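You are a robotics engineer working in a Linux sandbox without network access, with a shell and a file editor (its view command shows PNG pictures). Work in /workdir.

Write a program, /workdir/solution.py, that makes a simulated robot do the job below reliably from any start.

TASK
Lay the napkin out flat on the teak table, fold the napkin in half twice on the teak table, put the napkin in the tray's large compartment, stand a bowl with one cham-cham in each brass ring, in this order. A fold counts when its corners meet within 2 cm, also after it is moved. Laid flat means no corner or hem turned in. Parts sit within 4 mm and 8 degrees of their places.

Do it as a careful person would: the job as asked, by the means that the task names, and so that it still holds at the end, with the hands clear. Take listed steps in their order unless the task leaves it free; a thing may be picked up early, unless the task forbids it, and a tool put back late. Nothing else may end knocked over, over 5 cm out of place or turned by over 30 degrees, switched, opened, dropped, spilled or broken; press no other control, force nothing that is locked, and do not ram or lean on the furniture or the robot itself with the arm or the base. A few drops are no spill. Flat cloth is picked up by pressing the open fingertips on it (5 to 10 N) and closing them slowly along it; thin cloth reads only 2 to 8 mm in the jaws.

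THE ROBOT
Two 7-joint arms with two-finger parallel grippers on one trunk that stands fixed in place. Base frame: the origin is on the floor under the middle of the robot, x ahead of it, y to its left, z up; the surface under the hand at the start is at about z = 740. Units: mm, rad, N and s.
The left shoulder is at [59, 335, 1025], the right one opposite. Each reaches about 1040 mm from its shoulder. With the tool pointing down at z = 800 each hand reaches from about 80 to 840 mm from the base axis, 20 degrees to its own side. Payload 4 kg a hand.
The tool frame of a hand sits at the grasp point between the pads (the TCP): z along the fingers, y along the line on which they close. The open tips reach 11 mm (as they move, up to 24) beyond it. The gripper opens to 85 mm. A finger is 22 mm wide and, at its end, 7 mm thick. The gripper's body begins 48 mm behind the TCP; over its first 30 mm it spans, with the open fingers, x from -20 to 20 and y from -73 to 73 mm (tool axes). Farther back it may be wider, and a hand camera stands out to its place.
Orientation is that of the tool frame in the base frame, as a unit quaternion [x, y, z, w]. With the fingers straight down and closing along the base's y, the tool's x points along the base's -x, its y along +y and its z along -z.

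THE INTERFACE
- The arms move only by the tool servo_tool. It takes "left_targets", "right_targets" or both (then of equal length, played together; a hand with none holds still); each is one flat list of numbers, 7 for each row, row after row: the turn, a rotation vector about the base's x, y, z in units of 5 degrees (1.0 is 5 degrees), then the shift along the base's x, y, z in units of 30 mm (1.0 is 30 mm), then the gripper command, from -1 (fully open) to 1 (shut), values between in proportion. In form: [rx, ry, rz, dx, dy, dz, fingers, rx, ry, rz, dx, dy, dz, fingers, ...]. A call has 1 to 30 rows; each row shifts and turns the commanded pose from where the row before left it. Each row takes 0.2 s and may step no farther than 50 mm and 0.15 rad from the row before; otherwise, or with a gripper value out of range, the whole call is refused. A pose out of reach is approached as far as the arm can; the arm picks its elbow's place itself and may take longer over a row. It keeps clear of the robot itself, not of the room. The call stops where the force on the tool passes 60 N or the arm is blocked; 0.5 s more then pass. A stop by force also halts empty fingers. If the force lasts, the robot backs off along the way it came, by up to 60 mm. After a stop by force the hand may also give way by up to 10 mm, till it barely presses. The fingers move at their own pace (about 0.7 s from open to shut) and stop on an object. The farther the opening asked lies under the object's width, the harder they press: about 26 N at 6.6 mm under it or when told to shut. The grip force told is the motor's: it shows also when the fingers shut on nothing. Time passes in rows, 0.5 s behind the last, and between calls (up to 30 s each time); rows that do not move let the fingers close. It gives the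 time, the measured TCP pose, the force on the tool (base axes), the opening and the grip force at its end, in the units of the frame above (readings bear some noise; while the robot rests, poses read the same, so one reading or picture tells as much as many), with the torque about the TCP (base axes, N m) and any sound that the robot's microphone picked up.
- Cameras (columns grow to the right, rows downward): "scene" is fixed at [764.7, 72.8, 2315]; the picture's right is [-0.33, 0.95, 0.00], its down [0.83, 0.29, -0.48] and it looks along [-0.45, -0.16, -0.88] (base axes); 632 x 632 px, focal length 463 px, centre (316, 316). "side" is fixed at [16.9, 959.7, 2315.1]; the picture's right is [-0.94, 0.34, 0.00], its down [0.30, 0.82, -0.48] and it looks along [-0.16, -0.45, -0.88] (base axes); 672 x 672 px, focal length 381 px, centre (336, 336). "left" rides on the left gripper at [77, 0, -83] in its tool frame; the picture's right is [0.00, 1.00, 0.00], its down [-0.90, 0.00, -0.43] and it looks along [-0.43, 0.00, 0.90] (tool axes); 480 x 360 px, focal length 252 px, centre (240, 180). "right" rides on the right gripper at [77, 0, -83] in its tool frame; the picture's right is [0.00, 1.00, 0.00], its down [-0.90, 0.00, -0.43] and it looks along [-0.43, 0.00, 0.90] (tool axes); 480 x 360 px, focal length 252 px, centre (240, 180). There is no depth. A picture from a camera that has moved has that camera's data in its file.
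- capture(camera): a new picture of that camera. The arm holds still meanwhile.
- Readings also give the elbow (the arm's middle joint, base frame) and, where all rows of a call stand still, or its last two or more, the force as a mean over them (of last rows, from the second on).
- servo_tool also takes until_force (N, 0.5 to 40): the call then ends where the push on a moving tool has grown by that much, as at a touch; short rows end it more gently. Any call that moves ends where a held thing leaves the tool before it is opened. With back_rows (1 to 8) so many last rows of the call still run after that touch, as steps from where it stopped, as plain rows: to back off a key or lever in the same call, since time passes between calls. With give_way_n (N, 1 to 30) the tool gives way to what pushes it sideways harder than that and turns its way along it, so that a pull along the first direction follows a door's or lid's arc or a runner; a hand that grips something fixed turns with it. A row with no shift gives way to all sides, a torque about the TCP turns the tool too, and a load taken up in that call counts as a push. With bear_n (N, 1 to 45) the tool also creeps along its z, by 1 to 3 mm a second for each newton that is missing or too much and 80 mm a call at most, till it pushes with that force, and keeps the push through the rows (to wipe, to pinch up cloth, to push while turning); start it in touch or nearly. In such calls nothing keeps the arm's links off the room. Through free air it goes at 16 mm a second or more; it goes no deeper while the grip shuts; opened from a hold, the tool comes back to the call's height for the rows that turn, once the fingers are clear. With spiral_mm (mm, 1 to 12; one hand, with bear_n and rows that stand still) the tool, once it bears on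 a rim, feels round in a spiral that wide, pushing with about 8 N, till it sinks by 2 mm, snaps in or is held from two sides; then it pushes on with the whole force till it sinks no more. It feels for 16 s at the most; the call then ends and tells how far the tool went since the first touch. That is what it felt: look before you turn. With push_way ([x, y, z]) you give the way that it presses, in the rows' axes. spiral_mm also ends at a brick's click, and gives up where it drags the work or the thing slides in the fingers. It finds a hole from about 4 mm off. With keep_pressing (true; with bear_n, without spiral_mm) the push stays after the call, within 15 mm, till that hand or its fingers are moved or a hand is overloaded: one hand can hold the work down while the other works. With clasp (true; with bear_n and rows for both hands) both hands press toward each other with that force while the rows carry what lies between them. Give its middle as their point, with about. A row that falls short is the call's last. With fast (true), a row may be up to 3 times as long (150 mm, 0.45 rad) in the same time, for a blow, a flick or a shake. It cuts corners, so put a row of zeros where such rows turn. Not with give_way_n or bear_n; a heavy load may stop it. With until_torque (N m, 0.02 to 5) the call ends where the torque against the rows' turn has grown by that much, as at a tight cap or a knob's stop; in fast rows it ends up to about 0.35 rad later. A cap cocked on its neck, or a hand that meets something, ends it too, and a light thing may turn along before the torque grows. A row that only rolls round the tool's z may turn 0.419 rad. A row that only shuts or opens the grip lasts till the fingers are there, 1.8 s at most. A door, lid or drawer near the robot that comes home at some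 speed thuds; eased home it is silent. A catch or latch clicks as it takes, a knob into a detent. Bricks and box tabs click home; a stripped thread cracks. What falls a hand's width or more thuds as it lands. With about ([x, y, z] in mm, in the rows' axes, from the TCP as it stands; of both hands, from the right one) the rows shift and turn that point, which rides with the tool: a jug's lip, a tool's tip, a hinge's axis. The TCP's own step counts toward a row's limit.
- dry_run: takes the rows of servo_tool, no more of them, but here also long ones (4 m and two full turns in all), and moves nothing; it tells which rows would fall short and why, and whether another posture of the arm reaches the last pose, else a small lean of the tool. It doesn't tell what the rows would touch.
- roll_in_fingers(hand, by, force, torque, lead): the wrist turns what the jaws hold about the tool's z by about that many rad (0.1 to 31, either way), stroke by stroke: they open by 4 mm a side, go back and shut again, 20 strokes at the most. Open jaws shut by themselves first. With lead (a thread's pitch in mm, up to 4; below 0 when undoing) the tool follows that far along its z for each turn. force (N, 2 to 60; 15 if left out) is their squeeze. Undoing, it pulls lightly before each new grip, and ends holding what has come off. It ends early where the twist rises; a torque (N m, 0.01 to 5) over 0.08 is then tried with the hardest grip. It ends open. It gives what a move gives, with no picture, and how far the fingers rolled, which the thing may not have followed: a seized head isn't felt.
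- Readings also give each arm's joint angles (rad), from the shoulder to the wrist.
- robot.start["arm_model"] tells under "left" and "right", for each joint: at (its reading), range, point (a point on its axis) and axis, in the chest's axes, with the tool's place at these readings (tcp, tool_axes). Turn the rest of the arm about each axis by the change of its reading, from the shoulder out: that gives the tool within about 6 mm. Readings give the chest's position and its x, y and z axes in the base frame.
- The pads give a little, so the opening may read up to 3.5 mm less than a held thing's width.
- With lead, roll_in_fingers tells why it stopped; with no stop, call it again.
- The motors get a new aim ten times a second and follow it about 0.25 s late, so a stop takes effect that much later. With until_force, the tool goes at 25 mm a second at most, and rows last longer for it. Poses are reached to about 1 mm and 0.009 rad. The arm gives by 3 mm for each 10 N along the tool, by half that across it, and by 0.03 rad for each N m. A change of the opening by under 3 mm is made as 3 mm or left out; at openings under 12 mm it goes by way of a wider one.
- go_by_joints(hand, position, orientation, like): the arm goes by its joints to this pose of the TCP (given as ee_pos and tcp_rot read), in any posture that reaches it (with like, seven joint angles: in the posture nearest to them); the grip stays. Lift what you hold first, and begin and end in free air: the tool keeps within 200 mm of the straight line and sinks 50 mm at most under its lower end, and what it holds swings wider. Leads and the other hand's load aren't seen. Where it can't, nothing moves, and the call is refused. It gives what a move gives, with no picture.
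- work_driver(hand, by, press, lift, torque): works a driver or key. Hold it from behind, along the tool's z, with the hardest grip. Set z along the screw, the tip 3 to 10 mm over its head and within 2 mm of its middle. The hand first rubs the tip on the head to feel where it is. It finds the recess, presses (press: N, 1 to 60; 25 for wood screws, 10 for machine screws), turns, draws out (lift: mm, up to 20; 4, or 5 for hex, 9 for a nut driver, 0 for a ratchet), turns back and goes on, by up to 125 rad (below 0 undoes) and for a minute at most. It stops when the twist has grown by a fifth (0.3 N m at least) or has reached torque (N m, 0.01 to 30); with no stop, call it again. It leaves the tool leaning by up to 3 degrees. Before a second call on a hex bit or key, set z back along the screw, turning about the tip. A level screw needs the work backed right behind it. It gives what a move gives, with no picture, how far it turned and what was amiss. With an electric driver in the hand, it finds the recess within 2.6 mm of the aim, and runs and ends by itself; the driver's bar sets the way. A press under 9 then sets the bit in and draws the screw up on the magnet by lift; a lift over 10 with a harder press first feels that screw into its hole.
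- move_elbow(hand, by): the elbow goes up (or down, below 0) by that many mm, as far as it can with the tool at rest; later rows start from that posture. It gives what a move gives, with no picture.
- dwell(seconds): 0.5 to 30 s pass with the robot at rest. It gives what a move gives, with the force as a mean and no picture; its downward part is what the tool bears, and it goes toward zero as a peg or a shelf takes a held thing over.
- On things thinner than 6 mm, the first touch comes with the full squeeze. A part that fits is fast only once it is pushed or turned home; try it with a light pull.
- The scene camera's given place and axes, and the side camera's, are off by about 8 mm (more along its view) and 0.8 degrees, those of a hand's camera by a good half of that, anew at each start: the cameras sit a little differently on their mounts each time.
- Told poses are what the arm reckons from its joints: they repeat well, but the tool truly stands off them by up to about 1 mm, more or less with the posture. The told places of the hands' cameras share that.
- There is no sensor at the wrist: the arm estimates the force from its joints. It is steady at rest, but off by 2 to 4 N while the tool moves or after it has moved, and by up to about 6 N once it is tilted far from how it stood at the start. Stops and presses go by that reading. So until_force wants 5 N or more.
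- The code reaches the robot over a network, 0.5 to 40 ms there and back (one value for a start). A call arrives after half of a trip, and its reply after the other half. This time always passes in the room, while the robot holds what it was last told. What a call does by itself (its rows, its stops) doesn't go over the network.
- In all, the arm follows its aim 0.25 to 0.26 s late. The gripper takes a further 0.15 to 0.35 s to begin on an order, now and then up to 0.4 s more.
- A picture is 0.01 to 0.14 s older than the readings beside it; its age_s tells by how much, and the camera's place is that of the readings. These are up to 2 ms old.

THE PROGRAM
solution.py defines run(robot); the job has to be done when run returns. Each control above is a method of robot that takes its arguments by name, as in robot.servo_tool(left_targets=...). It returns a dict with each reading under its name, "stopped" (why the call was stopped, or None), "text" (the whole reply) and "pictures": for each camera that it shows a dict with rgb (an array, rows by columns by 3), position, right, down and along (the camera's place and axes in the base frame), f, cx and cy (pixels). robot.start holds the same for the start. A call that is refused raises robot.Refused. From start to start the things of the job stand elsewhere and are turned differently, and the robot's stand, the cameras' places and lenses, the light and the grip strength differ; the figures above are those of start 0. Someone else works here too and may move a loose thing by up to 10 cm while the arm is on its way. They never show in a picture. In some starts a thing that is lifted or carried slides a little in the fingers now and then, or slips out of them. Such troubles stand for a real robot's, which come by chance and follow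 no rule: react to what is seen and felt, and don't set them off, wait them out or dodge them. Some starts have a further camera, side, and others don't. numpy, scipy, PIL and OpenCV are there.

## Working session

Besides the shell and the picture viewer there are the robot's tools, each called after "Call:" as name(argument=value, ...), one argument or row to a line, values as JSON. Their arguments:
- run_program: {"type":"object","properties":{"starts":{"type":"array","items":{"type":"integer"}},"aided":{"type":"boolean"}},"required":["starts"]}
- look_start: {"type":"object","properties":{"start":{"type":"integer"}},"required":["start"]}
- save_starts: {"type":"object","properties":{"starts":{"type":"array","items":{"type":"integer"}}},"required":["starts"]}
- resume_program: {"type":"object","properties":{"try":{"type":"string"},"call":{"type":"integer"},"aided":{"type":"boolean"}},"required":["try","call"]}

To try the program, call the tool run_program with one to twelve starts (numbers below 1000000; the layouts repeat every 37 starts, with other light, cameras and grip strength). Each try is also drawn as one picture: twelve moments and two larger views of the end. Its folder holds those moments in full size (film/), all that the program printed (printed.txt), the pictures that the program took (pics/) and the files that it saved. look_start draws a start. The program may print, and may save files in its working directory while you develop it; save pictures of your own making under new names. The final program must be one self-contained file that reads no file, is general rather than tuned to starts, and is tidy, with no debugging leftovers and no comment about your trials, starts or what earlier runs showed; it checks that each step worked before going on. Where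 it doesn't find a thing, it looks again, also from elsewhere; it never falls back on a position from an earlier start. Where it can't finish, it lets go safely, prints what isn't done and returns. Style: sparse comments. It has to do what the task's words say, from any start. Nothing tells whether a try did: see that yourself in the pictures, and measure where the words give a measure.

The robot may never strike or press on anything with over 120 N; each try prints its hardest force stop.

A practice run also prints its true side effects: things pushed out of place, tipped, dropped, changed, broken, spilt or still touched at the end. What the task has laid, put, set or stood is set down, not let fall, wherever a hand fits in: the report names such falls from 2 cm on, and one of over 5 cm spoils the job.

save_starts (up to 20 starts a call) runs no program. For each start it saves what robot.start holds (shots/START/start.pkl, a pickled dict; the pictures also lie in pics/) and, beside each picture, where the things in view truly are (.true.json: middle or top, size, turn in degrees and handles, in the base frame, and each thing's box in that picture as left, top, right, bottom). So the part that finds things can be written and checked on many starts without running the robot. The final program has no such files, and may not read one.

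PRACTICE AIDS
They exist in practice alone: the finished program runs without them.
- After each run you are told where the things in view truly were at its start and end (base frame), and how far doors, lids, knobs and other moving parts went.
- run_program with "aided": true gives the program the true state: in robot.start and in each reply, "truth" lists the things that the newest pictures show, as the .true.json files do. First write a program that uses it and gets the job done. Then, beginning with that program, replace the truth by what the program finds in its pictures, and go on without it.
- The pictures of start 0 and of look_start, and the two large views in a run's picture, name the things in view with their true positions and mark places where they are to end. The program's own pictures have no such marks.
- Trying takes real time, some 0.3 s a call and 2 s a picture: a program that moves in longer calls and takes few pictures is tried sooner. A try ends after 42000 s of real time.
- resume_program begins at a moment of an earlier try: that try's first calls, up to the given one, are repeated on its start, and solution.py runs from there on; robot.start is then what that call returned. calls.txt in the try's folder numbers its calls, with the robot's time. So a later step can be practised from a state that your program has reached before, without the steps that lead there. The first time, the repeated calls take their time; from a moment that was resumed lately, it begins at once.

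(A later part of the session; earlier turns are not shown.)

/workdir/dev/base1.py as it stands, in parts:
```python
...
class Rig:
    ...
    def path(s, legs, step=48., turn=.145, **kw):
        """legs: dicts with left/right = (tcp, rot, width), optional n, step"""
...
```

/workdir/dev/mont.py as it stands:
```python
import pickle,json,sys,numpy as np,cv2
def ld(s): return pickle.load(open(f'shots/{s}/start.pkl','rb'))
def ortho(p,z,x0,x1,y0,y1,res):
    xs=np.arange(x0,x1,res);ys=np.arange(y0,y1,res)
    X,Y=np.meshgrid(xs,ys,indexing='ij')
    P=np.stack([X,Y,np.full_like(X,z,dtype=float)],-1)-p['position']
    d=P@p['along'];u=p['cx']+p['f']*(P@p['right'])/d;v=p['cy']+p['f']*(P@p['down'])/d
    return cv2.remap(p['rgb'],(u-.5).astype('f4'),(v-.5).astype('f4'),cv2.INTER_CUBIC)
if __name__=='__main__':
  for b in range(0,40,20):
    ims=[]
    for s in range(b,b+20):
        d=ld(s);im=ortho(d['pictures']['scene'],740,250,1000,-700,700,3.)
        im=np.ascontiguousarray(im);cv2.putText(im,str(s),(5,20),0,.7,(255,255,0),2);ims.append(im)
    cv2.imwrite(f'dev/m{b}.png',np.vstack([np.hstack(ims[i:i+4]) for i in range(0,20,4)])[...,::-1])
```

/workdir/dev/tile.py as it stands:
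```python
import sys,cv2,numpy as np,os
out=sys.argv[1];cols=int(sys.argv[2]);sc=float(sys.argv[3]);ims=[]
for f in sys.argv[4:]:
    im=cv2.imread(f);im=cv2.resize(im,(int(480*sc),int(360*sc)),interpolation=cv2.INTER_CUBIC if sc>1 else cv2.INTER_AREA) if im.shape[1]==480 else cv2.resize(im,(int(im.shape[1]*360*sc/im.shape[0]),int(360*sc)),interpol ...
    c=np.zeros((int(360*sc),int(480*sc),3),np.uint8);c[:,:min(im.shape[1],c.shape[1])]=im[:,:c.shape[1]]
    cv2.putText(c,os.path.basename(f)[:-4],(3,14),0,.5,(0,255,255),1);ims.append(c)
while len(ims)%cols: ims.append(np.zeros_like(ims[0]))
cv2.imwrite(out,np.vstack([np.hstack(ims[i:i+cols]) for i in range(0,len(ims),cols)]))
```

```bash
cd /workdir; for r in 013 014 015; do cut -c1-230 runs/${r}_start148/log.txt; echo; done; python3 dev/tile.py dev/t.png 4 .8 $(for r in 013 014 015; do ls runs/${r}_start148/pics/*.png | sed -n '5,8p'; done)
```

```text
look right [([[543, -221, 741], [545, 93, 741], [551, 91, 749], [555, -219, 741]], 0.5)]
go 12 8s 79.0 None {'left': ([472.9, 191.1, 884.7], [-0.5, 2.3, -0.7], 85.1, 0.0), 'right': ([472.7, -64.3, 830.2], [-0.8, -1.9, 0.1], 55.1, 0.2)}
go 5 9s 80.5 None {'right': ([473.6, -63.7, 762.2], [0.2, -3.1, 6.2], 55.5, 1.1)}
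go 5 25s 83.0 None {'right': ([473.7, -64.0, 766.3], [1.0, -0.9, 5.7], 18.5, 1.7)}
go 2 19s 84.4 None {'right': ([473.3, -63.4, 766.4], [0.8, -0.8, 4.1], 3.3, 8.8)}
go 1 9s 85.1 None {'right': ([472.6, -64.2, 766.4], [0.3, -0.4, 1.2], 3.3, 8.6)}
go 3 14s 86.2 None {'right': ([472.7, -64.2, 766.6], [0.2, -0.7, 0.4], 3.3, 8.4)}
look right [([[544, -204, 741], [545, 77, 741], [551, 75, 749], [556, -202, 741]], 0.45)]
go 5 17s 87.8 None {'right': ([472.9, -64.0, 786.1], [-0.3, -1.2, -1.2], 3.3, 8.8)}
look left [([[544, -202, 741], [546, 73, 741], [551, 70, 749], [557, -199, 741]], 0.44)]
go 4 18s 89.2 None {'right': ([473.1, -63.8, 846.6], [0.3, -0.6, -2.4], 3.3, 8.6)}
look left [([[546, -158, 741], [552, 30, 741], [558, 26, 749], [558, -156, 741]], 0.33)]
go 6 18s 91.0 None {'right': ([473.3, -63.8, 921.3], [0.0, -1.6, -1.7], 3.3, 9.3)}
look right [([[532, -84, 751], [538, -65, 749], [551, -38, 762], [535, -98, 752]], 0.07)]
look left [([[531, -83, 751], [538, -65, 748], [552, -39, 762], [535, -96, 751]], 0.07)]
go 14 36s 94.4 None {'right': ([472.8, -173.7, 781.2], [-1.0, -0.1, -0.1], 3.3, 9.1)}
look right [([[542, -40, 741], [539, -30, 741], [553, -38, 750], [535, -63, 740]], 0.25)]
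go 10 20s 97.0 None {'right': ([473.0, -213.7, 856.5], [0.0, -0.4, -1.2], 24.4, 0.0)}
go 12 7s 99.9 None {'left': ([448.5, 302.0, 1001.7], [-0.6, -1.5, 0.7], 85.1, 0.1), 'right': ([469.9, -144.4, 1000.4], [0.3, -0.7, 0.2], 85.1, 0.1)}
look right [([[542, -47, 741], [539, -37, 741], [553, -44, 750], [535, -70, 740]], 0.27)]

look right [([[543, -221, 741], [545, 93, 741], [551, 91, 749], [555, -219, 741]], 0.5)]
go 12 9s 79.5 None {'left': ([472.8, 189.9, 885.5], [0.0, 2.6, -0.7], 85.1, 0.0), 'right': ([472.8, -63.8, 830.6], [-0.7, -2.2, 0.1], 79.2, 0.0)}
go 6 8s 81.2 None {'right': ([473.2, -63.8, 754.9], [-0.9, -2.3, 7.3], 79.5, 2.4)}
go 9 33s 84.3 None {'right': ([474.2, -64.1, 766.1], [0.1, -2.2, 5.4], 18.5, 1.5)}
go 2 20s 86.2 None {'right': ([473.2, -63.6, 766.5], [0.8, -1.1, 2.9], 2.2, 41.7)}
go 1 7s 86.9 None {'right': ([472.9, -64.4, 766.5], [0.4, -1.2, 1.1], 2.2, 42.1)}
go 3 13s 88.0 None {'right': ([473.0, -64.3, 766.5], [0.3, -1.3, 0.9], 2.2, 41.1)}
look right [([[538, -200, 741], [542, 74, 741], [555, 53, 750], [551, -191, 741]], 0.42)]
go 5 15s 89.6 None {'right': ([472.6, -63.7, 785.7], [0.1, -0.8, -2.4], 2.2, 41.9)}
look left [([[537, -199, 741], [542, 73, 741], [555, 53, 749], [551, -189, 741]], 0.42)]
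go 4 15s 91.0 None {'right': ([472.8, -64.1, 846.4], [-0.7, -1.7, -0.4], 2.2, 41.6)}
look left [([[534, -157, 741], [543, 29, 741], [557, 7, 744], [549, -146, 741]], 0.29)]
go 6 18s 92.8 None {'right': ([472.6, -63.6, 921.3], [0.4, -1.0, -2.5], 2.2, 41.9)}
look right [([[528, -80, 751], [532, -57, 748], [545, -35, 773], [538, -87, 764]], 0.07)]
look left [([[527, -81, 751], [532, -57, 748], [544, -34, 773], [538, -88, 764]], 0.07)]
go 14 40s 96.2 None {'right': ([472.7, -174.6, 781.2], [-0.8, -0.8, -0.3], 2.2, 41.9)}
look right [([[532, -42, 741], [531, -32, 741], [551, -53, 755], [547, -71, 741]], 0.24)]
go 10 19s 98.8 None {'right': ([472.6, -214.1, 856.6], [-0.5, -1.8, -1.4], 24.4, 0.0)}
go 12 7s 101.7 None {'left': ([448.9, 300.1, 1001.5], [-0.4, -2.0, 1.0], 85.1, 0.0), 'right': ([469.7, -144.4, 1000.0], [0.1, 0.5, 0.6], 85.1, 0.1)}
look right [([[532, -43, 741], [531, -34, 741], [552, -58, 755], [547, -72, 741]], 0.27)]

look right [([[543, -221, 741], [545, 93, 741], [551, 91, 749], [555, -219, 741]], 0.5)]
go 12 7s 79.0 None {'left': ([472.8, 189.9, 884.6], [-0.1, 2.0, -0.3], 85.1, 0.0), 'right': ([473.0, -63.7, 830.3], [-0.7, -2.0, 0.4], 71.0, 0.0)}
go 6 16s 81.6 None {'right': ([472.6, -63.3, 757.5], [0.2, -0.2, 7.8], 72.5, 4.8)}
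go 12 61s 86.9 None {'right': ([473.5, -63.8, 766.4], [-0.8, -1.7, 8.0], 2.2, 41.8)}
go 3 15s 88.1 None {'right': ([473.5, -63.8, 766.4], [-0.8, -1.7, 8.0], 2.2, 41.8)}
look right [([[543, -201, 741], [545, 73, 741], [556, 54, 748], [556, -189, 741]], 0.42)]
go 5 18s 89.6 None {'right': ([472.5, -64.5, 781.8], [0.2, -0.9, -2.7], 2.2, 42.0)}
look left [([[543, -200, 741], [545, 72, 741], [557, 52, 746], [556, -188, 741]], 0.42)]
go 4 16s 91.0 None {'right': ([473.2, -64.3, 842.3], [0.0, -2.0, 0.0], 2.2, 41.7)}
look left [([[543, -161, 741], [548, 31, 741], [560, 10, 745], [555, -148, 741]], 0.31)]
go 6 21s 92.8 None {'right': ([473.0, -64.5, 917.1], [1.1, -0.5, -2.0], 2.2, 42.1)}
look right [([[535, -78, 749], [539, -57, 746], [548, -35, 771], [544, -87, 762]], 0.08)]
look left [([[535, -78, 748], [539, -58, 746], [548, -35, 771], [543, -87, 762]], 0.08)]
go 14 42s 96.2 None {'right': ([472.7, -174.0, 777.7], [-0.7, -0.8, 0.9], 2.2, 41.7)}
look right [([[533, -37, 741], [535, -31, 741], [553, -53, 752], [548, -65, 741]], 0.24)]
go 10 26s 98.9 None {'right': ([472.9, -214.2, 852.7], [-0.5, -1.6, -1.2], 24.4, 0.0)}
go 12 10s 101.8 None {'left': ([448.3, 300.4, 1001.6], [-0.6, -1.0, 0.8], 85.1, 0.0), 'right': ([469.9, -144.8, 996.5], [0.6, 0.5, -0.8], 85.1, 0.0)}
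look right [([[533, -39, 741], [534, -33, 741], [554, -57, 750], [548, -64, 741]], 0.28)]
```

View /workdir/dev/t.png

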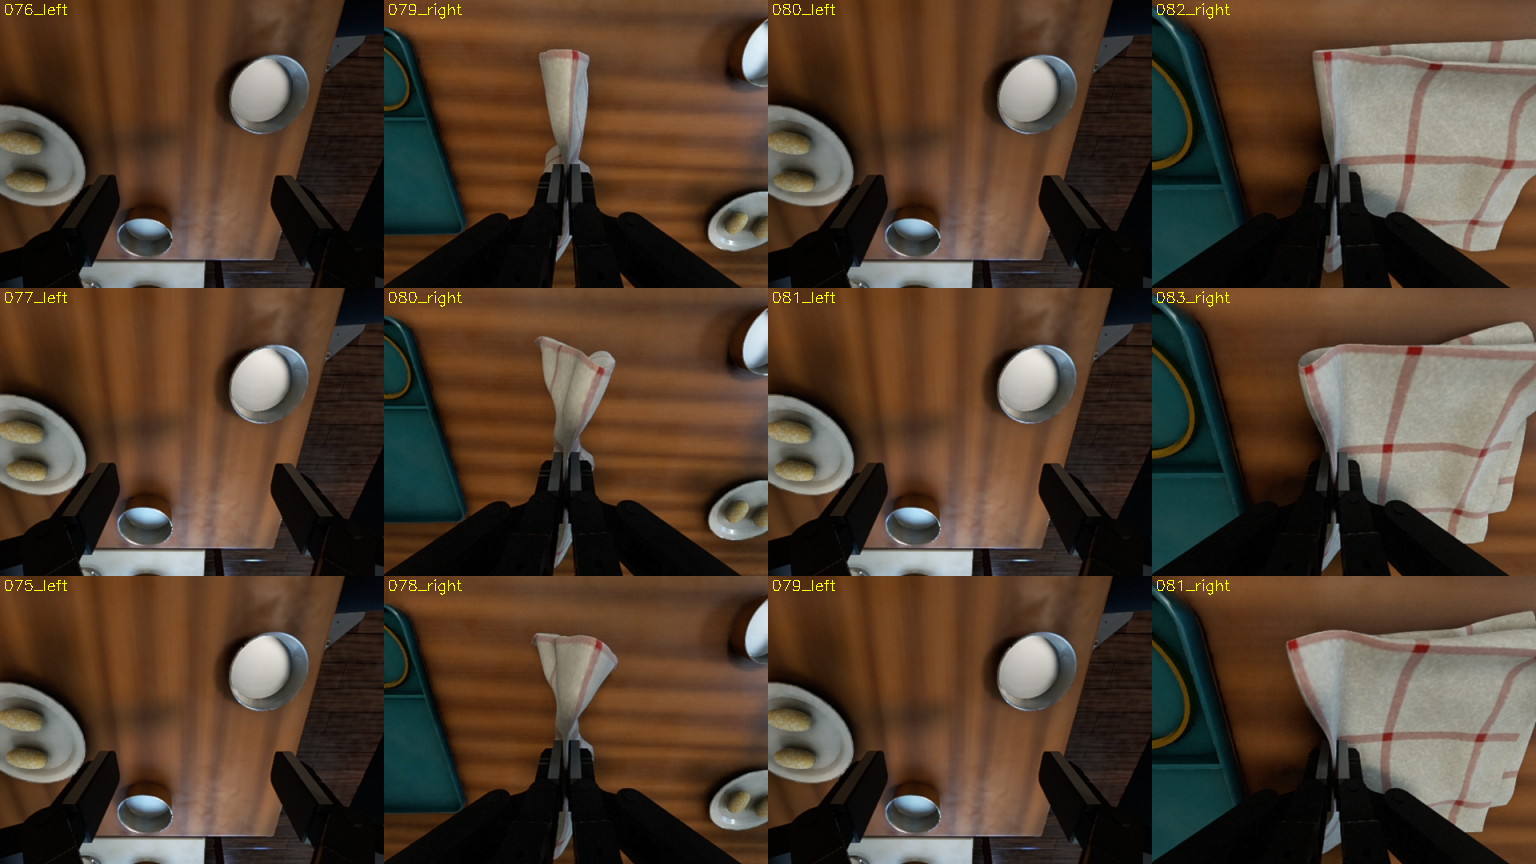

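```bash
cd /workdir && python3 - <<'EOF'
import sys,pickle,glob,cv2,numpy as np
sys.path.insert(0,'dev')
from mont import ortho
ims=[]
for r in ('013','014','015'):
    f=sorted(glob.glob(f'runs/{r}_start148/cap_*'))[-1]
    p=pickle.load(open(f,'rb'))['pictures']['right']
    for k in ('position','right','down','along'): p[k]=np.array(p[k])
    ims.append(ortho(p,742,370,590,-230,-10,.45))
cv2.imwrite('dev/t.png',np.hstack(ims)[...,::-1])
EOF
```

```text
(no output)
```

View /workdir/dev/t.png

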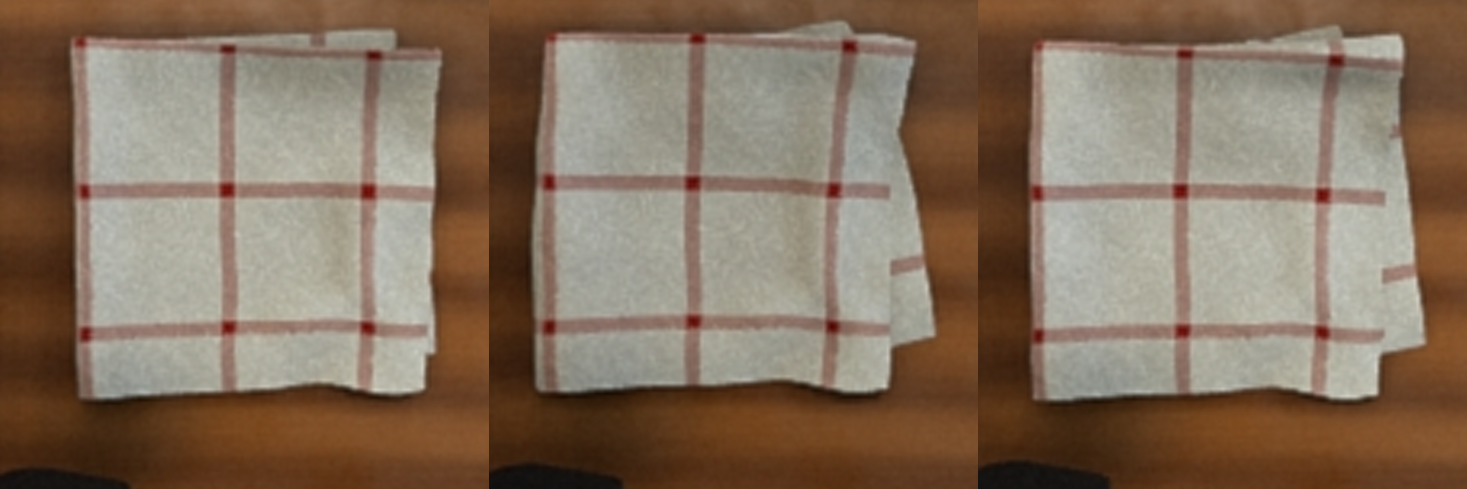

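```bash
cd /workdir
python3 - <<'EOF'
import json,numpy as np,glob
for s in range(37):
    T={}
    for f in glob.glob(f'shots/{s}/pics/*.true.json'):
        for t in json.load(open(f))['things']:
            T.setdefault(t['name'],{})[tuple(t.get('centre',t.get('top')))]=t
    c=np.array(list(T['teak table'])[0])[:2]
    g=lambda n:[(np.array(k[:2])-c).astype(int).tolist() for k in T.get(n,{})]
    n=list(T['napkin'].values())[0]
    oc=np.array(n['own_corners']);oc[:,:2]-=n['centre'][:2];oc[:,2]-=741
    print(s,c.astype(int),'nap',g('napkin')[0],'pl',g('sweets plate'),'bw',g('steel katori bowl'),oc.astype(int).tolist())
EOF
```

```text
0 [633 -42] nap [-130, -12] pl [[42, 289]] bw [[-95, 402], [-233, 205]] [[77, -74, 0], [66, 32, 0], [14, 105, 0], [-106, -82, 0]]
1 [683   8] nap [-125, -36] pl [[34, 260]] bw [[-208, 386], [-183, 263]] [[103, -5, 0], [33, 82, 0], [-48, 86, 0], [-73, -99, 0]]
2 [ 583 -142] nap [-50, 22] pl [[19, 253]] bw [[-185, 382], [-175, 209]] [[97, -24, 0], [30, 47, 0], [-5, 90, 0], [-81, -100, 0]]
3 [483   8] nap [-88, 82] pl [[-25, 279]] bw [[-215, 439], [-204, 316]] [[87, -57, 0], [44, 42, 1], [-3, 115, 0], [-105, -77, 0]]
4 [583 -42] nap [-36, 29] pl [[28, 215]] bw [[-176, 406], [-217, 229]] [[101, -34, 0], [46, 52, 0], [-13, 96, 3], [-78, -100, 0]]Traceback (most recent call last):
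  File "<stdin>", line 7, in <module>
KeyError: 'teak table'
```

```bash
cd /workdir && python3 - <<'EOF'
import json,numpy as np,glob
for s in range(37):
    T={}
    for f in glob.glob(f'shots/{s}/pics/*.true.json'):
        for t in json.load(open(f))['things']:
            T.setdefault(t['name'],{})[tuple(t.get('centre',t.get('top')))]=t
    if 'teak table' in T: c=np.array(list(T['teak table'])[0])[:2]
    elif 'teal tray' in T: c=np.array(list(T['teal tray'])[0])[:2]+[100,308]
    else: print(s,list(T));continue
    g=lambda n:[(np.array(k[:2])-c).astype(int).tolist() for k in T.get(n,{})]
    n=list(T['napkin'].values())[0]
    oc=np.array(n['own_corners']);oc[:,:2]-=n['centre'][:2];oc[:,2]-=741
    print(s,c.astype(int),'nap',g('napkin')[0],'pl',g('sweets plate'),'bw',g('steel katori bowl'),oc.astype(int).tolist())
EOF
```

```text
0 [633 -42] nap [-130, -12] pl [[42, 289]] bw [[-95, 402], [-233, 205]] [[77, -74, 0], [66, 32, 0], [14, 105, 0], [-106, -82, 0]]
1 [683   8] nap [-125, -36] pl [[34, 260]] bw [[-208, 386], [-183, 263]] [[103, -5, 0], [33, 82, 0], [-48, 86, 0], [-73, -99, 0]]
2 [ 583 -142] nap [-50, 22] pl [[19, 253]] bw [[-185, 382], [-175, 209]] [[97, -24, 0], [30, 47, 0], [-5, 90, 0], [-81, -100, 0]]
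3 [483   8] nap [-88, 82] pl [[-25, 279]] bw [[-215, 439], [-204, 316]] [[87, -57, 0], [44, 42, 1], [-3, 115, 0], [-105, -77, 0]]
4 [583 -42] nap [-36, 29] pl [[28, 215]] bw [[-176, 406], [-217, 229]] [[101, -34, 0], [46, 52, 0], [-13, 96, 3], [-78, -100, 0]]
5 [633 -42] nap [-49, 1] pl [[53, 259]] bw [[-233, 399], [-107, 219]] [[86, -57, 0], [37, 49, -1], [3, 97, 0], [-94, -84, 0]]
6 [ 633 -142] nap [-54, 2] pl [[-18, 296]] bw [[-195, 359], [-227, 222]] [[90, -54, 0], [43, 39, 0], [0, 102, 0], [-96, -90, 0]]
7 [483   8] nap [-106, -37] pl [[-67, 257]] bw [[-228, 414], [-241, 162]] [[82, -67, 0], [49, 33, 0], [20, 118, 5], [-106, -72, 0]]
8 [583 -92] nap [-90, 73] pl [[-67, 239]] bw [[-227, 391], [-91, 419]] [[81, -64, 0], [51, 30, 0], [0, 87, 0], [-91, -88, 0]]
9 [483  58] nap [-94, -48] pl [[60, 292]] bw [[-107, 414], [-185, 292]] [[69, -66, 0], [73, 40, 0], [33, 102, 0], [-114, -58, 0]]
10 [533 -42] nap [-128, 22] pl [[-57, 287]] bw [[-236, 371], [-210, 253]] [[79, -77, 0], [60, 28, 0], [24, 91, 5], [-125, -43, 0]]
11 [683 -92] nap [-55, -21] pl [[56, 273]] bw [[-166, 436], [-201, 236]] [[106, -19, 0], [86, 74, 0], [-40, 92, 1], [-81, -106, 0]]
12 [583 -92] nap [-103, -22] pl [[17, 183]] bw [[-258, 405], [-160, 202]] [[97, -22, 0], [98, 67, 0], [-19, 100, 0], [-87, -106, 0]]
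13 [683 308] nap [-59, 6] pl [] bw [[-196, 368], [-206, 250]] [[80, -73, 0], [64, 29, -1], [13, 91, 0], [-114, -74, 0]]
14 [633 -42] nap [-62, -29] pl [[67, 228]] bw [[-133, 397], [-226, 256]] [[101, -19, 0], [42, 70, 0], [-40, 100, 0], [-69, -108, 0]]
15 [583 -42] nap [-109, -34] pl [[21, 176]] bw [[-140, 413], [-211, 250]] [[95, -9, 0], [57, 71, 0], [-20, 124, 0], [-100, -95, 0]]
16 [683   8] nap [-71, -34] pl [[-23, 187]] bw [[-181, 343], [-173, 209]] [[99, -9, 0], [18, 69, 0], [-29, 92, 0], [-68, -96, 0]]
17 [683   8] nap [-101, -15] pl [[10, 218]] bw [[-270, 365], [-226, 202]] [[97, -33, 0], [28, 42, 0], [-24, 81, 0], [-67, -105, 0]]
18 [633 -92] nap [-118, 34] pl [[34, 199]] bw [[-111, 346], [-237, 219]] [[84, -63, 0], [61, 44, 0], [9, 99, 0], [-97, -82, 0]]
19 [633 -92] nap [-74, -17] pl [[-69, 300]] bw [[-217, 395], [-212, 238]] [[75, -73, 0], [48, 27, 0], [12, 93, 2], [-96, -85, 0]]
20 [483 -92] nap [-49, 0] pl [[51, 187]] bw [[-133, 312], [-152, 206]] [[94, -53, 0], [42, 36, 0], [2, 112, 0], [-103, -80, 0]]
21 [ 533 -242] nap [-123, 14] pl [[2, 327]] bw [[-198, 385], [-169, 235]] [[86, -64, 0], [60, 39, 0], [33, 99, 0], [-126, -54, 0]]
22 [ 733 -142] nap [-47, 38] pl [[-49, 285]] bw [[-218, 409], [-229, 222]] [[88, -53, 0], [36, 42, -1], [-9, 98, 0], [-100, -82, 7]]
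23 [683 208] nap [-134, 72] pl [[-14, 286]] bw [[-200, 391], [-225, 256]] [[92, -57, 0], [45, 39, 0], [-6, 132, 0], [-102, -78, 0]]
24 [533  58] nap [-92, -30] pl [[-70, 298]] bw [[-213, 398], [-227, 221]] [[97, -30, 0], [103, 61, 0], [-13, 89, 2], [-93, -83, 0]]
25 [483 -42] nap [-146, -4] pl [[63, 269]] bw [[-165, 415], [-168, 297]] [[87, -69, 0], [66, 29, 0], [32, 106, 0], [-124, -44, 0]]
26 [483   8] nap [-120, -7] pl [[74, 232]] bw [[-149, 385], [-149, 252]] [[79, -57, 0], [53, 39, 0], [19, 105, 0], [-114, -45, 0]]
27 [ 533 -242] nap [-67, 5] pl [[34, 253]] bw [[-143, 374], [-141, 241]] [[106, -13, 0], [42, 71, 0], [-40, 96, 1], [-61, -114, 0]]
28 [683   8] nap [-80, -49] pl [[56, 248]] bw [[-107, 319], [-224, 363]] [[92, -40, 0], [35, 46, 0], [-3, 101, 0], [-94, -87, 0]]
29 [683   8] nap [-95, -32] pl [[-24, 313]] bw [[-224, 363], [-231, 183]] [[96, -37, 0], [91, 70, 0], [-24, 112, 0], [-77, -106, 0]]
30 [683 -92] nap [-125, -10] pl [[4, 198]] bw [[-129, 397], [-205, 194]] [[75, -78, 0], [77, 32, 0], [21, 95, 0], [-120, -47, 0]]
31 [633 -42] nap [-135, -10] pl [[-14, 310]] bw [[-203, 306], [-188, 191]] [[103, -36, 0], [40, 51, 0], [-7, 116, 11], [-95, -99, 0]]
32 [583 -42] nap [-82, -39] pl [[32, 302]] bw [[-203, 444], [-191, 265]] [[91, -40, 0], [43, 48, 0], [-7, 108, 0], [-77, -88, 0]]
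33 [483  58] nap [-88, -46] pl [[-66, 256]] bw [[-205, 416], [-233, 251]] [[98, -39, 0], [26, 50, 0], [2, 97, 0], [-78, -100, 0]]
34 [533   8] nap [-137, -38] pl [[5, 204]] bw [[-180, 342], [-238, 175]] [[102, -25, 0], [84, 68, 0], [-20, 92, 0], [-87, -101, 0]]
35 [683   8] nap [-97, -11] pl [[14, 300]] bw [[-135, 421], [-194, 188]] [[105, -23, 0], [62, 82, 0], [-36, 122, 4], [-87, -89, 0]]
36 [533  58] nap [-51, 11] pl [[27, 244]] bw [[-184, 367], [-162, 237]] [[91, -50, 0], [55, 48, 0], [5, 109, 0], [-102, -73, 0]]
```

```bash
cd /workdir && python3 - <<'EOF'
import pickle,numpy as np,json,glob,collections
d=pickle.load(open('shots/0/start.pkl','rb'))
print([k for k in d]); 
for h in ('left','right'):
    print(h,json.dumps(d['arm_model'][h],default=lambda x:np.round(x,3).tolist())[:1500])
p=d['pictures']['left'];print({k:(v if k!='rgb' else v.shape) for k,v in p.items()})
S=collections.Counter()
for f in glob.glob('shots/*/pics/*.true.json'):
    for t in json.load(open(f))['things']:
        if 'size' in t:S[t['name'],tuple(t['size'])]+=1
print(S)
EOF
sed -n 1,12p runs/013_start148/calls.txt; ls runs/013_start148/film
```

```text
['stopped', 'text', 'time', 'left_ee_pos', 'left_tcp_rot', 'left_ft_force', 'left_torque', 'left_grip_width', 'left_grip_force', 'left_joint angles', 'left_elbow', 'right_ee_pos', 'right_tcp_rot', 'right_ft_force', 'right_torque', 'right_grip_width', 'right_grip_force', 'right_joint angles', 'right_elbow', 'chest position', 'chest axes', 'pictures', 'arm_model']
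left {"at": [-0.2707, 0.33755, -0.60772, 1.49418, 0.19443, 1.37008, 2.792], "range": [[-3.05433, 3.05433], [-2.19911, 2.19911], [-3.05433, 3.05433], [0.03491, 2.53073], [-3.05433, 3.05433], [-2.04204, 2.04204], [-3.05433, 3.05433]], "point": [[60.0, 330.0, -128.4], [58.6, 335.2, 0.0], [124.0, 359.9, 198.5], [189.2, 372.6, 398.2], [379.3, 296.8, 358.0], [476.8, 261.1, 336.9], [476.8, 260.9, 169.5]], "axis": [[0.0, 0.0, -1.0], [-0.2673, 0.9636, 0.0], [0.3192, 0.0885, 0.9436], [0.2997, 0.9351, -0.1891], [0.9209, -0.3353, -0.1988], [0.3422, 0.9396, 0.0003], [0.0006, 0.0001, -1.0]], "slides": [false, false, false, false, false, false, false], "tcp": [476.9, 260.9, 27.4], "tool_axes": [[-1.0, -0.0003, -0.0006], [-0.0003, 1.0, 0.0001], [0.0006, 0.0001, -1.0]]}
right {"at": [-0.12671, 0.54088, -0.79046, 1.32732, 0.37856, 1.42419, 2.49669], "range": [[-3.05433, 3.05433], [-2.19911, 2.19911], [-3.05433, 3.05433], [0.03491, 2.53073], [-3.05433, 3.05433], [-2.04204, 2.04204], [-3.05433, 3.05433]], "point": [[60.0, -330.0, -128.4], [59.3, -335.3, 0.0], [166.0, -355.3, 180.3], [270.2, -364.1, 363.0], [431.7, -235.2, 335.1], [515.4, -172.1, 319.8], [515.4, -171.8, 152.3]], "axis": [[0.0, 0.0, 1.0], [0.1263, 0.992, 0.0], [-0.5108, 0.065, -0.8572], [-0.5154, 0.7749, 0.3659], [-0.7909, -0.5946, 0.1449], [-0.6009, 0.7994, 0.0003], [-0.0007, -0.0009, 1.0]], "slides": [false, false, false, false, false, false, false], "tcp": [515.5, -171.7, 10.3], "tool_axes": [[-1.0, 0.0004, -0.0007], [0.0004, 1.0, 0.0009], [0.0007, 0.0009, -1.0]]}
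{'position': array([ 399.7,  260.2, 1135.1]), 'right': array([-8.e-04,  1.e+00,  5.e-04]), 'down': array([9.027e-01, 5.000e-04, 4.302e-01]), 'along': array([ 4.302e-01,  8.000e-04, -9.027e-01]), 'f': 252.2, 'cx': 240.0, 'cy': 180.0, 'age_s': 0.027, 'rgb': (360, 480, 3)}
Counter({('steel katori bowl', (76.0, 74.0, 28.0)): 400, ('coconut cham-cham', (46.0, 24.0, 20.0)): 400, ("tray's large compartment", (202.0, 200.0)): 200, ('teal tray', (210.0, 310.0, 18.0)): 200, ('teak table', (955.0, 580.0)): 196, ('sweets plate', (140.0, 140.0, 16.0)): 196, ('large brass crown', (84.0, 84.0, 15.0)): 112, ('chrome bezel', (52.0, 52.0, 7.0)): 108, ('stove knob', (40.0, 40.0, 22.0)): 64, ('blue spill dish', (132.0, 132.0, 14.0)): 8, ('burner body', (84.0, 84.0, 29.0)): 4, ('stove leaflet', (420.0, 126.0, 293.0)): 4})
1 2.6 s servo_tool
2 8.1 s servo_tool
3 10.0 s servo_tool
4 10.1 s capture
5 15.2 s servo_tool
6 18.8 s servo_tool
7 19.6 s servo_tool
8 20.4 s servo_tool
9 25.7 s servo_tool
10 25.7 s capture
11 25.8 s capture
12 28.7 s servo_tool
00_66s.png
01_73s.png
02_73s.png
03_79s.png
04_79s.png
05_84s.png
06_84s.png
07_91s.png
08_91s.png
09_97s.png
10_97s.png
11_100s.png
```

```bash
cd /workdir && cat > dev/base2.py <<'EOF'
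import time, pickle, os
import numpy as np, cv2
from scipy.spatial.transform import Rotation as Rot
START = int(os.getcwd().split('start')[-1].split('_')[0]) if 'start' in os.getcwd() else 0
LOG = open('log.txt', 'w', buffering=1)
def log(*a): print(*a, file=LOG)
def unit(v): v = np.array(v, float); return v / np.linalg.norm(v)
def ang(u): return np.degrees(np.arctan2(u[1], u[0]))
def way(a): return np.array([np.cos(np.radians(a)), np.sin(np.radians(a))])
H = ('left', 'right')
SIDE = {'left': 1, 'right': -1}
SH = {'left': np.array([59., 335, 1025]), 'right': np.array([59., -335, 1025])}
DOWN = Rot.from_quat([0, 1, 0, 0])
def tipoff(w): return 24.3 - 57 * (1 - np.sqrt(1 - ((w / 2 - 6.3) / 57) ** 2))
def pose(xy, z, yaw, w, lean=(0, 0)): return np.array([xy[0], xy[1], z, yaw, lean[0], lean[1], w], float)
def frame(p):
    R = Rot.from_rotvec(np.radians([p[5], -p[4], 0])) * Rot.from_euler('z', p[3], degrees=True) * DOWN
    return p[:3] - tipoff(p[6]) * R.apply([0, 0, 1]), R
def reaches(h, p, slack=0):
    tcp, R = frame(p); z = R.apply([0, 0, 1])
    v = tcp - 309.5 * z - SH[h]; d = np.linalg.norm(v)
    if not 265 < d < 722 - slack: return False
    up = np.arcsin(v[2] / d) - np.arccos((d * d + 314.4 ** 2 - 420.8 ** 2) / (2 * d * 314.4))
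    fore = np.array([*(np.cos(up) * unit(v[:2])), np.sin(up)])
    return fore @ z > np.cos(np.radians(107))
def leaned(h, p):
    out = unit(p[:2] - SH[h][:2])
    for a in range(0, 70, 2):
        q = p.copy(); q[4:6] += a * out
        if reaches(h, q, 8): break
    return q
def wrap(h, xy, yaw, period=360, near=None):
    az = ang(np.array(xy[:2]) - SH[h][:2]); s = SIDE[h]
    c = [yaw + k * period for k in range(-8, 9) if 5 <= s * (yaw + k * period - az) <= 350] or [yaw + k * period for k in range(-8, 9)]
    return min(c, key=lambda y: abs(y - (az + 90 * s if near is None else near)))
def view(h, at, dist, yaw, tilt=0., w=85):
    out = unit(np.array(at[:2]) - SH[h][:2])
    for a in range(0, 70, 3):
        p = pose((0, 0), 0, yaw, w, (tilt - 25.5) * way(yaw) + a * out)
        tcp, R = frame(p)
        p[:3] = np.array(at) - dist * R.apply([-.33, 0, .944]) - R.apply([77, 0, -83]) - tcp
        if reaches(h, p, 8): break
    return p
class Rig:
    def __init__(s, robot):
        s.r = robot; s.last = dict(robot.start); s.n = 0; s.p = {}
        for h in H: s.sync(h, 0. if s.last[h + '_grip_width'] < 12 else min(85, s.last[h + '_grip_width']))
    def sync(s, h, w):
        R = Rot.from_quat(s.last[h + '_tcp_rot']); z = R.apply([0, 0, 1]); tip = np.array(s.last[h + '_ee_pos']) + tipoff(w) * z
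        lean = np.degrees(np.arccos(np.clip(-z[2], -1, 1))) * z[:2] / (np.linalg.norm(z[:2]) + 1e-9)
        yaw = np.degrees((frame(pose((0, 0), 0, 0, w, lean))[1] * R.inv()).inv().as_rotvec() @ -z)
        yaw = yaw + 360 * round((s.p[h][3] - yaw) / 360) if h in s.p else (yaw + 45 * SIDE[h]) % (360 * SIDE[h]) - 45 * SIDE[h]
        s.p[h] = pose(tip, tip[2], yaw, w, lean)
    def path(s, legs, **kw):
        hs = [h for h in H if any(h in l for l in legs)]
        seq = {h: [s.p[h]] for h in hs}
        for l in legs:
            a = {h: seq[h][-1] for h in hs}; b = {h: np.array(l.get(h, a[h]), float) for h in hs}; n = l.get('n', 1)
            for h in hs:
                d = b[h] - a[h]
                n = max(n, int(np.ceil(max(np.linalg.norm(frame(b[h])[0] - frame(a[h])[0]) / l.get('step', 44), np.linalg.norm(d[3:6]) / 7.5))))
            for h in hs: seq[h] += [a[h] + (b[h] - a[h]) * (i + 1) / n for i in range(n)]
        N = len(seq[hs[0]]) - 1
        for i in range(0, N, 30):
            t = time.time(); rows = {}
            for h in hs:
                q = seq[h][i:i + 31]; F = [frame(p) for p in q]
                rows[h + '_targets'] = [float(x) for (t0, R0), (t1, R1), p in zip(F, F[1:], q[1:]) for x in (*np.degrees((R1 * R0.inv()).as_rotvec()) / 5, *(t1 - t0) / 30, 1 - 2 * p[6] / 85)]
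            rep = s.r.servo_tool(**rows, **kw); s.last.update(rep)
            log('go', N, f'{time.time()-t:.0f}s', rep['time'], rep['stopped'], {h: (rep[h + '_ee_pos'], rep[h + '_ft_force'], rep[h + '_grip_width'], rep[h + '_grip_force']) for h in hs})
            odd = [l for l in rep['text'].split('\n') if not any(k in l for k in ('_ee_pos', '_tcp_rot', 'ft_force', '_torque', '_grip_', 'joint angles', '_elbow', 'chest', 'time:', 'joints allow', 'mean force'))]
            if odd: log('   !', odd)
            ok = not rep['stopped']
            for h in hs: s.p[h] = seq[h][min(i + 30, N)]
            ok = ok and all(np.linalg.norm(frame(s.p[h])[0] - rep[h + '_ee_pos']) < 10 for h in hs)
            if not ok or 'bear_n' in kw:
                for h in hs:
                    log('   sync', h, s.p[h].round(1)); s.sync(h, s.p[h][6]); log('     ->', s.p[h].round(1))
            if not ok: return False
        return True
    def go(s, kw={}, **leg): return s.path([leg], **kw)
    def settle(s, **leg): return s.path([leg, dict(n=2)])
    def look(s, cam, tag=''):
        rep = s.r.capture(camera=cam); s.last.update(rep); p = rep['pictures'][cam]
        pickle.dump(dict(s.last), open(f'cap_{s.n:03d}_{cam}_{tag}.pkl', 'wb')); s.n += 1
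        for t in rep.get('truth', []): s.known = getattr(s, 'known', {}); s.known[t['name']] = [u for u in rep['truth'] if u['name'] == t['name']]
        log('look', cam, tag, [(np.array(t['own_corners']).astype(int).tolist(), t['lies_open']) for t in rep.get('truth', []) if t['name'] == 'napkin'])
        return p
    def truth(s, name): return s.known[name]
    def corners(s): return np.array(s.truth('napkin')[0]['own_corners'])
def run(robot):
    try: main(robot)
    except Exception:
        import traceback; log(traceback.format_exc()); print('EXC')
EOF
cat > dev/s1.py <<'EOF'
def main(robot):
    g = Rig(robot); K = {}
    for t in robot.start['truth']: K.setdefault(t['name'], []).append(t)
    def both(tag): g.look('left', tag); g.look('right', tag)
    g.settle(left=leaned('left', pose((540, 330), 1100, 90, 85)), right=leaned('right', pose((540, -200), 1100, -90, 85))); both('ov1')
    g.settle(left=leaned('left', pose((500, 420), 1100, 90, 85, (0, -25))), right=leaned('right', pose((540, -10), 1100, -90, 85, (0, 25)))); both('ov2')
    nap = np.array(K['napkin'][0]['centre']); tray = np.array(K['teal tray'][0]['centre']); c = tray[:2] + [100, 308]
    bowls = [np.array(t['centre']) for t in K['steel katori bowl']]
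    park = {'left': pose((400, 480), 1000, 90, 85), 'right': pose((400, -480), 1000, -90, 85)}
    g.go(left=park['left'])
    for h in H[::-1]:
        s = SIDE[h]; az = ang(nap - SH[h])
        for k, (yaw, tilt, dist) in enumerate([(az + s * 180, -10, 330), (az + s * 20, 20, 300), (90 * s, 0, 300)]):
            g.settle(**{h: view(h, nap, dist, yaw, tilt)}); g.look(h, f'nap{k}')
        if h == 'right':
            g.settle(right=view(h, tray, 300, -90)); g.look(h, 'tray')
            g.settle(right=view(h, tray + [-100, 0, 0], 200, wrap(h, tray, 180))); g.look(h, 'rings')
            g.go(right=park['right'])
    h = 'left'; grip = [22, 20, 18][START % 3]
    sweets = K['coconut cham-cham']; plate = np.mean([t['centre'] for t in sweets], 0)
    g.settle(left=view(h, plate, 230, 90)); g.look(h, 'plate')
    for k, (t, b) in enumerate(zip(sweets, bowls)):
        p = np.array(t['centre']); yaw = wrap(h, p, t['yaw'], 180)
        g.settle(left=leaned(h, pose(p, 815, yaw, 40))); g.look(h, 'sweet')
        g.path([dict(left=leaned(h, pose(p, 775, yaw, 40))), dict(left=leaned(h, pose(p, 750, yaw, 40)), step=13)])
        q = g.p[h].copy(); q[6] = grip; g.path([dict(left=q, n=3), dict(n=2)])
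        g.path([dict(left=q + [0, 0, 45, 0, 0, 0, 0], step=20), dict(n=1)]); g.look(h, 'held')
        yaw = wrap(h, b, yaw, near=yaw)
        g.path([dict(left=pose(b, 795, yaw, grip), step=35), dict(left=pose(b, 765, yaw, grip), step=20), dict(left=pose(b, 748, yaw, grip), step=9), dict(n=2)])
        g.path([dict(left=pose(b, 748, yaw, 34), n=2), dict(n=1), dict(left=pose(b, 815, yaw, 34), step=25)])
        g.settle(left=view(h, b, 220, 90)); g.look(h, 'bowl')
    def carry(h, a, b, za, zb):
        yaw = wrap(h, a, 45, 90)
        g.settle(**{h: pose(a, za + 70, yaw, 85)}); g.look(h, 'overbowl')
        g.path([{h: pose(a, za + 35, yaw, 85)}, {h: pose(a, za + 15, yaw, 85), 'step': 10}])
        g.path([{h: pose(a, za + 15, yaw, 68), 'n': 3}, dict(n=2)])
        yb = wrap(h, b, 45, 90, near=yaw)
        g.path([{h: pose(a, 850, yaw, 68), 'step': 25}, {h: pose(b, 850, yb, 68), 'step': 35}, {h: pose(b, zb + 45, yb, 68), 'step': 25}, dict(n=2)]); g.look(h, 'carry')
        g.path([{h: pose(b, zb + 22, yb, 68), 'step': 15}, {h: pose(b, zb + 15, yb, 68), 'step': 4}, dict(n=2)])
        g.path([{h: pose(b, zb + 15, yb, 85), 'n': 3}, dict(n=1), {h: pose(b, zb + 70, yb, 85), 'step': 20}])
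        g.settle(**{h: view(h, [*b[:2], 750], 220, 90 * SIDE[h])}); g.look(h, 'set')
    for b, s in zip(bowls, (-1, 1)):
        ring = tray[:2] + [-100, 52 * s]; ok = lambda h, p: reaches(h, pose(p, 850, 0, 85))
        if ok('left', ring): carry('left', b, ring, 740, 744); continue
        mid = [m for m in (nap[:2] + [170, -40], nap[:2] + [-160, 0], nap[:2] + [60, -150]) if ok('left', m) and ok('right', m) and m[0] > c[0] - 250 and m[1] > c[1] - 150]
        if mid:
            carry('left', b, mid[0], 740, 740); g.go(left=park['left'])
            carry('right', mid[0], ring, 740, 744); g.go(right=park['right'])
EOF
cat dev/base2.py dev/s1.py > solution.py; cd /tmp && python3 - <<'EOF'
exec(open('/workdir/dev/base2.py').read())
class F: pass
for yaw,lean in [(0,(0,0)),(100,(10,-20)),(-200,(30,5)),(250,(0,25))]:
    p=pose((500,100),900,yaw,40,lean); t,R=frame(p)
    g=Rig.__new__(Rig); g.p={'left':p}; g.last={'left_tcp_rot':R.as_quat(),'left_ee_pos':t}; g.sync('left',40); print(p,g.p['left'].round(2),R.apply([0,0,1]).round(2))
for nap in ([503,-54,763],[624,314,763],[410,-228,763],[337,-46,763],[686,-104,763]):
  for h in H:
    s=SIDE[h];az=ang(np.array(nap)-SH[h])
    for yaw,tilt,dist in [(az + s * 180, -10, 330), (az + s * 20, 20, 300), (90 * s, 0, 300)]:
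        p=view(h,nap,dist,yaw,tilt);print(h,nap,p.round(0),reaches(h,p))
EOF
```

```text
[500. 100. 900.   0.   0.   0.  40.] [500. 100. 900.   0.   0.   0.  40.] [ 0.  0. -1.]
[500. 100. 900. 100.  10. -20.  40.] [500. 100. 900. 100.  10. -20.  40.] [ 0.17 -0.34 -0.92]
[ 500.  100.  900. -200.   30.    5.   40.] [ 500.  100.  900. -200.   30.    5.   40.] [ 0.5   0.08 -0.86]
[500. 100. 900. 250.   0.  25.  40.] [500. 100. 900. 250.  -0.  25.  40.] [-0.    0.42 -0.91]
left [503, -54, 763] [428.  12. 958. 139.  27. -23.  85.] True
left [503, -54, 763] [499. -53. 953. -21.  -5.   2.  85.] True
left [503, -54, 763] [503.   7. 943.  90.  -0. -26.  85.] True
right [503, -54, 763] [ 418. -108.  958. -148.   30.   19.   85.] True
right [503, -54, 763] [499. -55. 953.  12.  -5.  -1.  85.] True
right [503, -54, 763] [ 503. -115.  943.  -90.   -0.   26.   85.] True
left [624, 314, 763] [524. 318. 958. 178.  35.  -1.  85.] True
left [624, 314, 763] [620. 313. 953.  18.  -5.  -2.  85.] True
left [624, 314, 763] [624. 375. 943.  90.  -0. -26.  85.] True
right [624, 314, 763] [ 558.  238.  958. -131.   23.   27.   85.] True
right [624, 314, 763] [570. 254. 935.  29.  11.  15.  85.] True
right [624, 314, 763] [611. 239. 937. -90.   4.  30.  85.] True
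left [410, -228, 763] [ 357. -143.  958.  122.   19.  -30.   85.] True
left [410, -228, 763] [ 402. -217.  953.  -38.   -3.    1.   85.] True
left [410, -228, 763] [ 410. -167.  943.   90.   -0.  -26.   85.] True
right [410, -228, 763] [ 203. -291.  797. -163.   86.   26.   85.] True
right [410, -228, 763] [ 406. -228.  953.   -3.   -5.    0.   85.] True
right [410, -228, 763] [ 410. -289.  943.  -90.   -0.   26.   85.] True
left [337, -46, 763] [278.  35. 958. 126.  21. -29.  85.] True
left [337, -46, 763] [334. -44. 953. -34.  -5.   3.  85.] True
left [337, -46, 763] [337.  15. 943.  90.  -0. -26.  85.] True
right [337, -46, 763] [ 186. -203.  785. -134.   64.   67.   85.] True
right [337, -46, 763] [334. -48. 953.  26.  -5.  -2.  85.] True
right [337, -46, 763] [ 337. -107.  943.  -90.   -0.   26.   85.] True
left [686, -104, 763] [604. -47. 958. 145.  29. -20.  85.] True
left [686, -104, 763] [642. -75. 946. -15.   7.  -7.  85.] True
left [686, -104, 763] [686. -43. 943.  90.  -0. -26.  85.] True
right [686, -104, 763] [ 592. -139.  958. -160.   33.   12.   85.] True
right [686, -104, 763] [ 673. -107.  953.    0.   -3.    1.   85.] True
right [686, -104, 763] [ 686. -165.  943.  -90.   -0.   26.   85.] True
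```

```bash
cd /workdir && python3 - <<'EOF'
s=open('dev/base2.py').read()
s=s.replace("    for a in range(0, 70, 3):\n","    for a in sorted(range(-30, 66, 3), key=abs):\n")
open('dev/base2.py','w').write(s)
EOF
cat dev/base2.py dev/s1.py > solution.py
```

```text
(no output)
```

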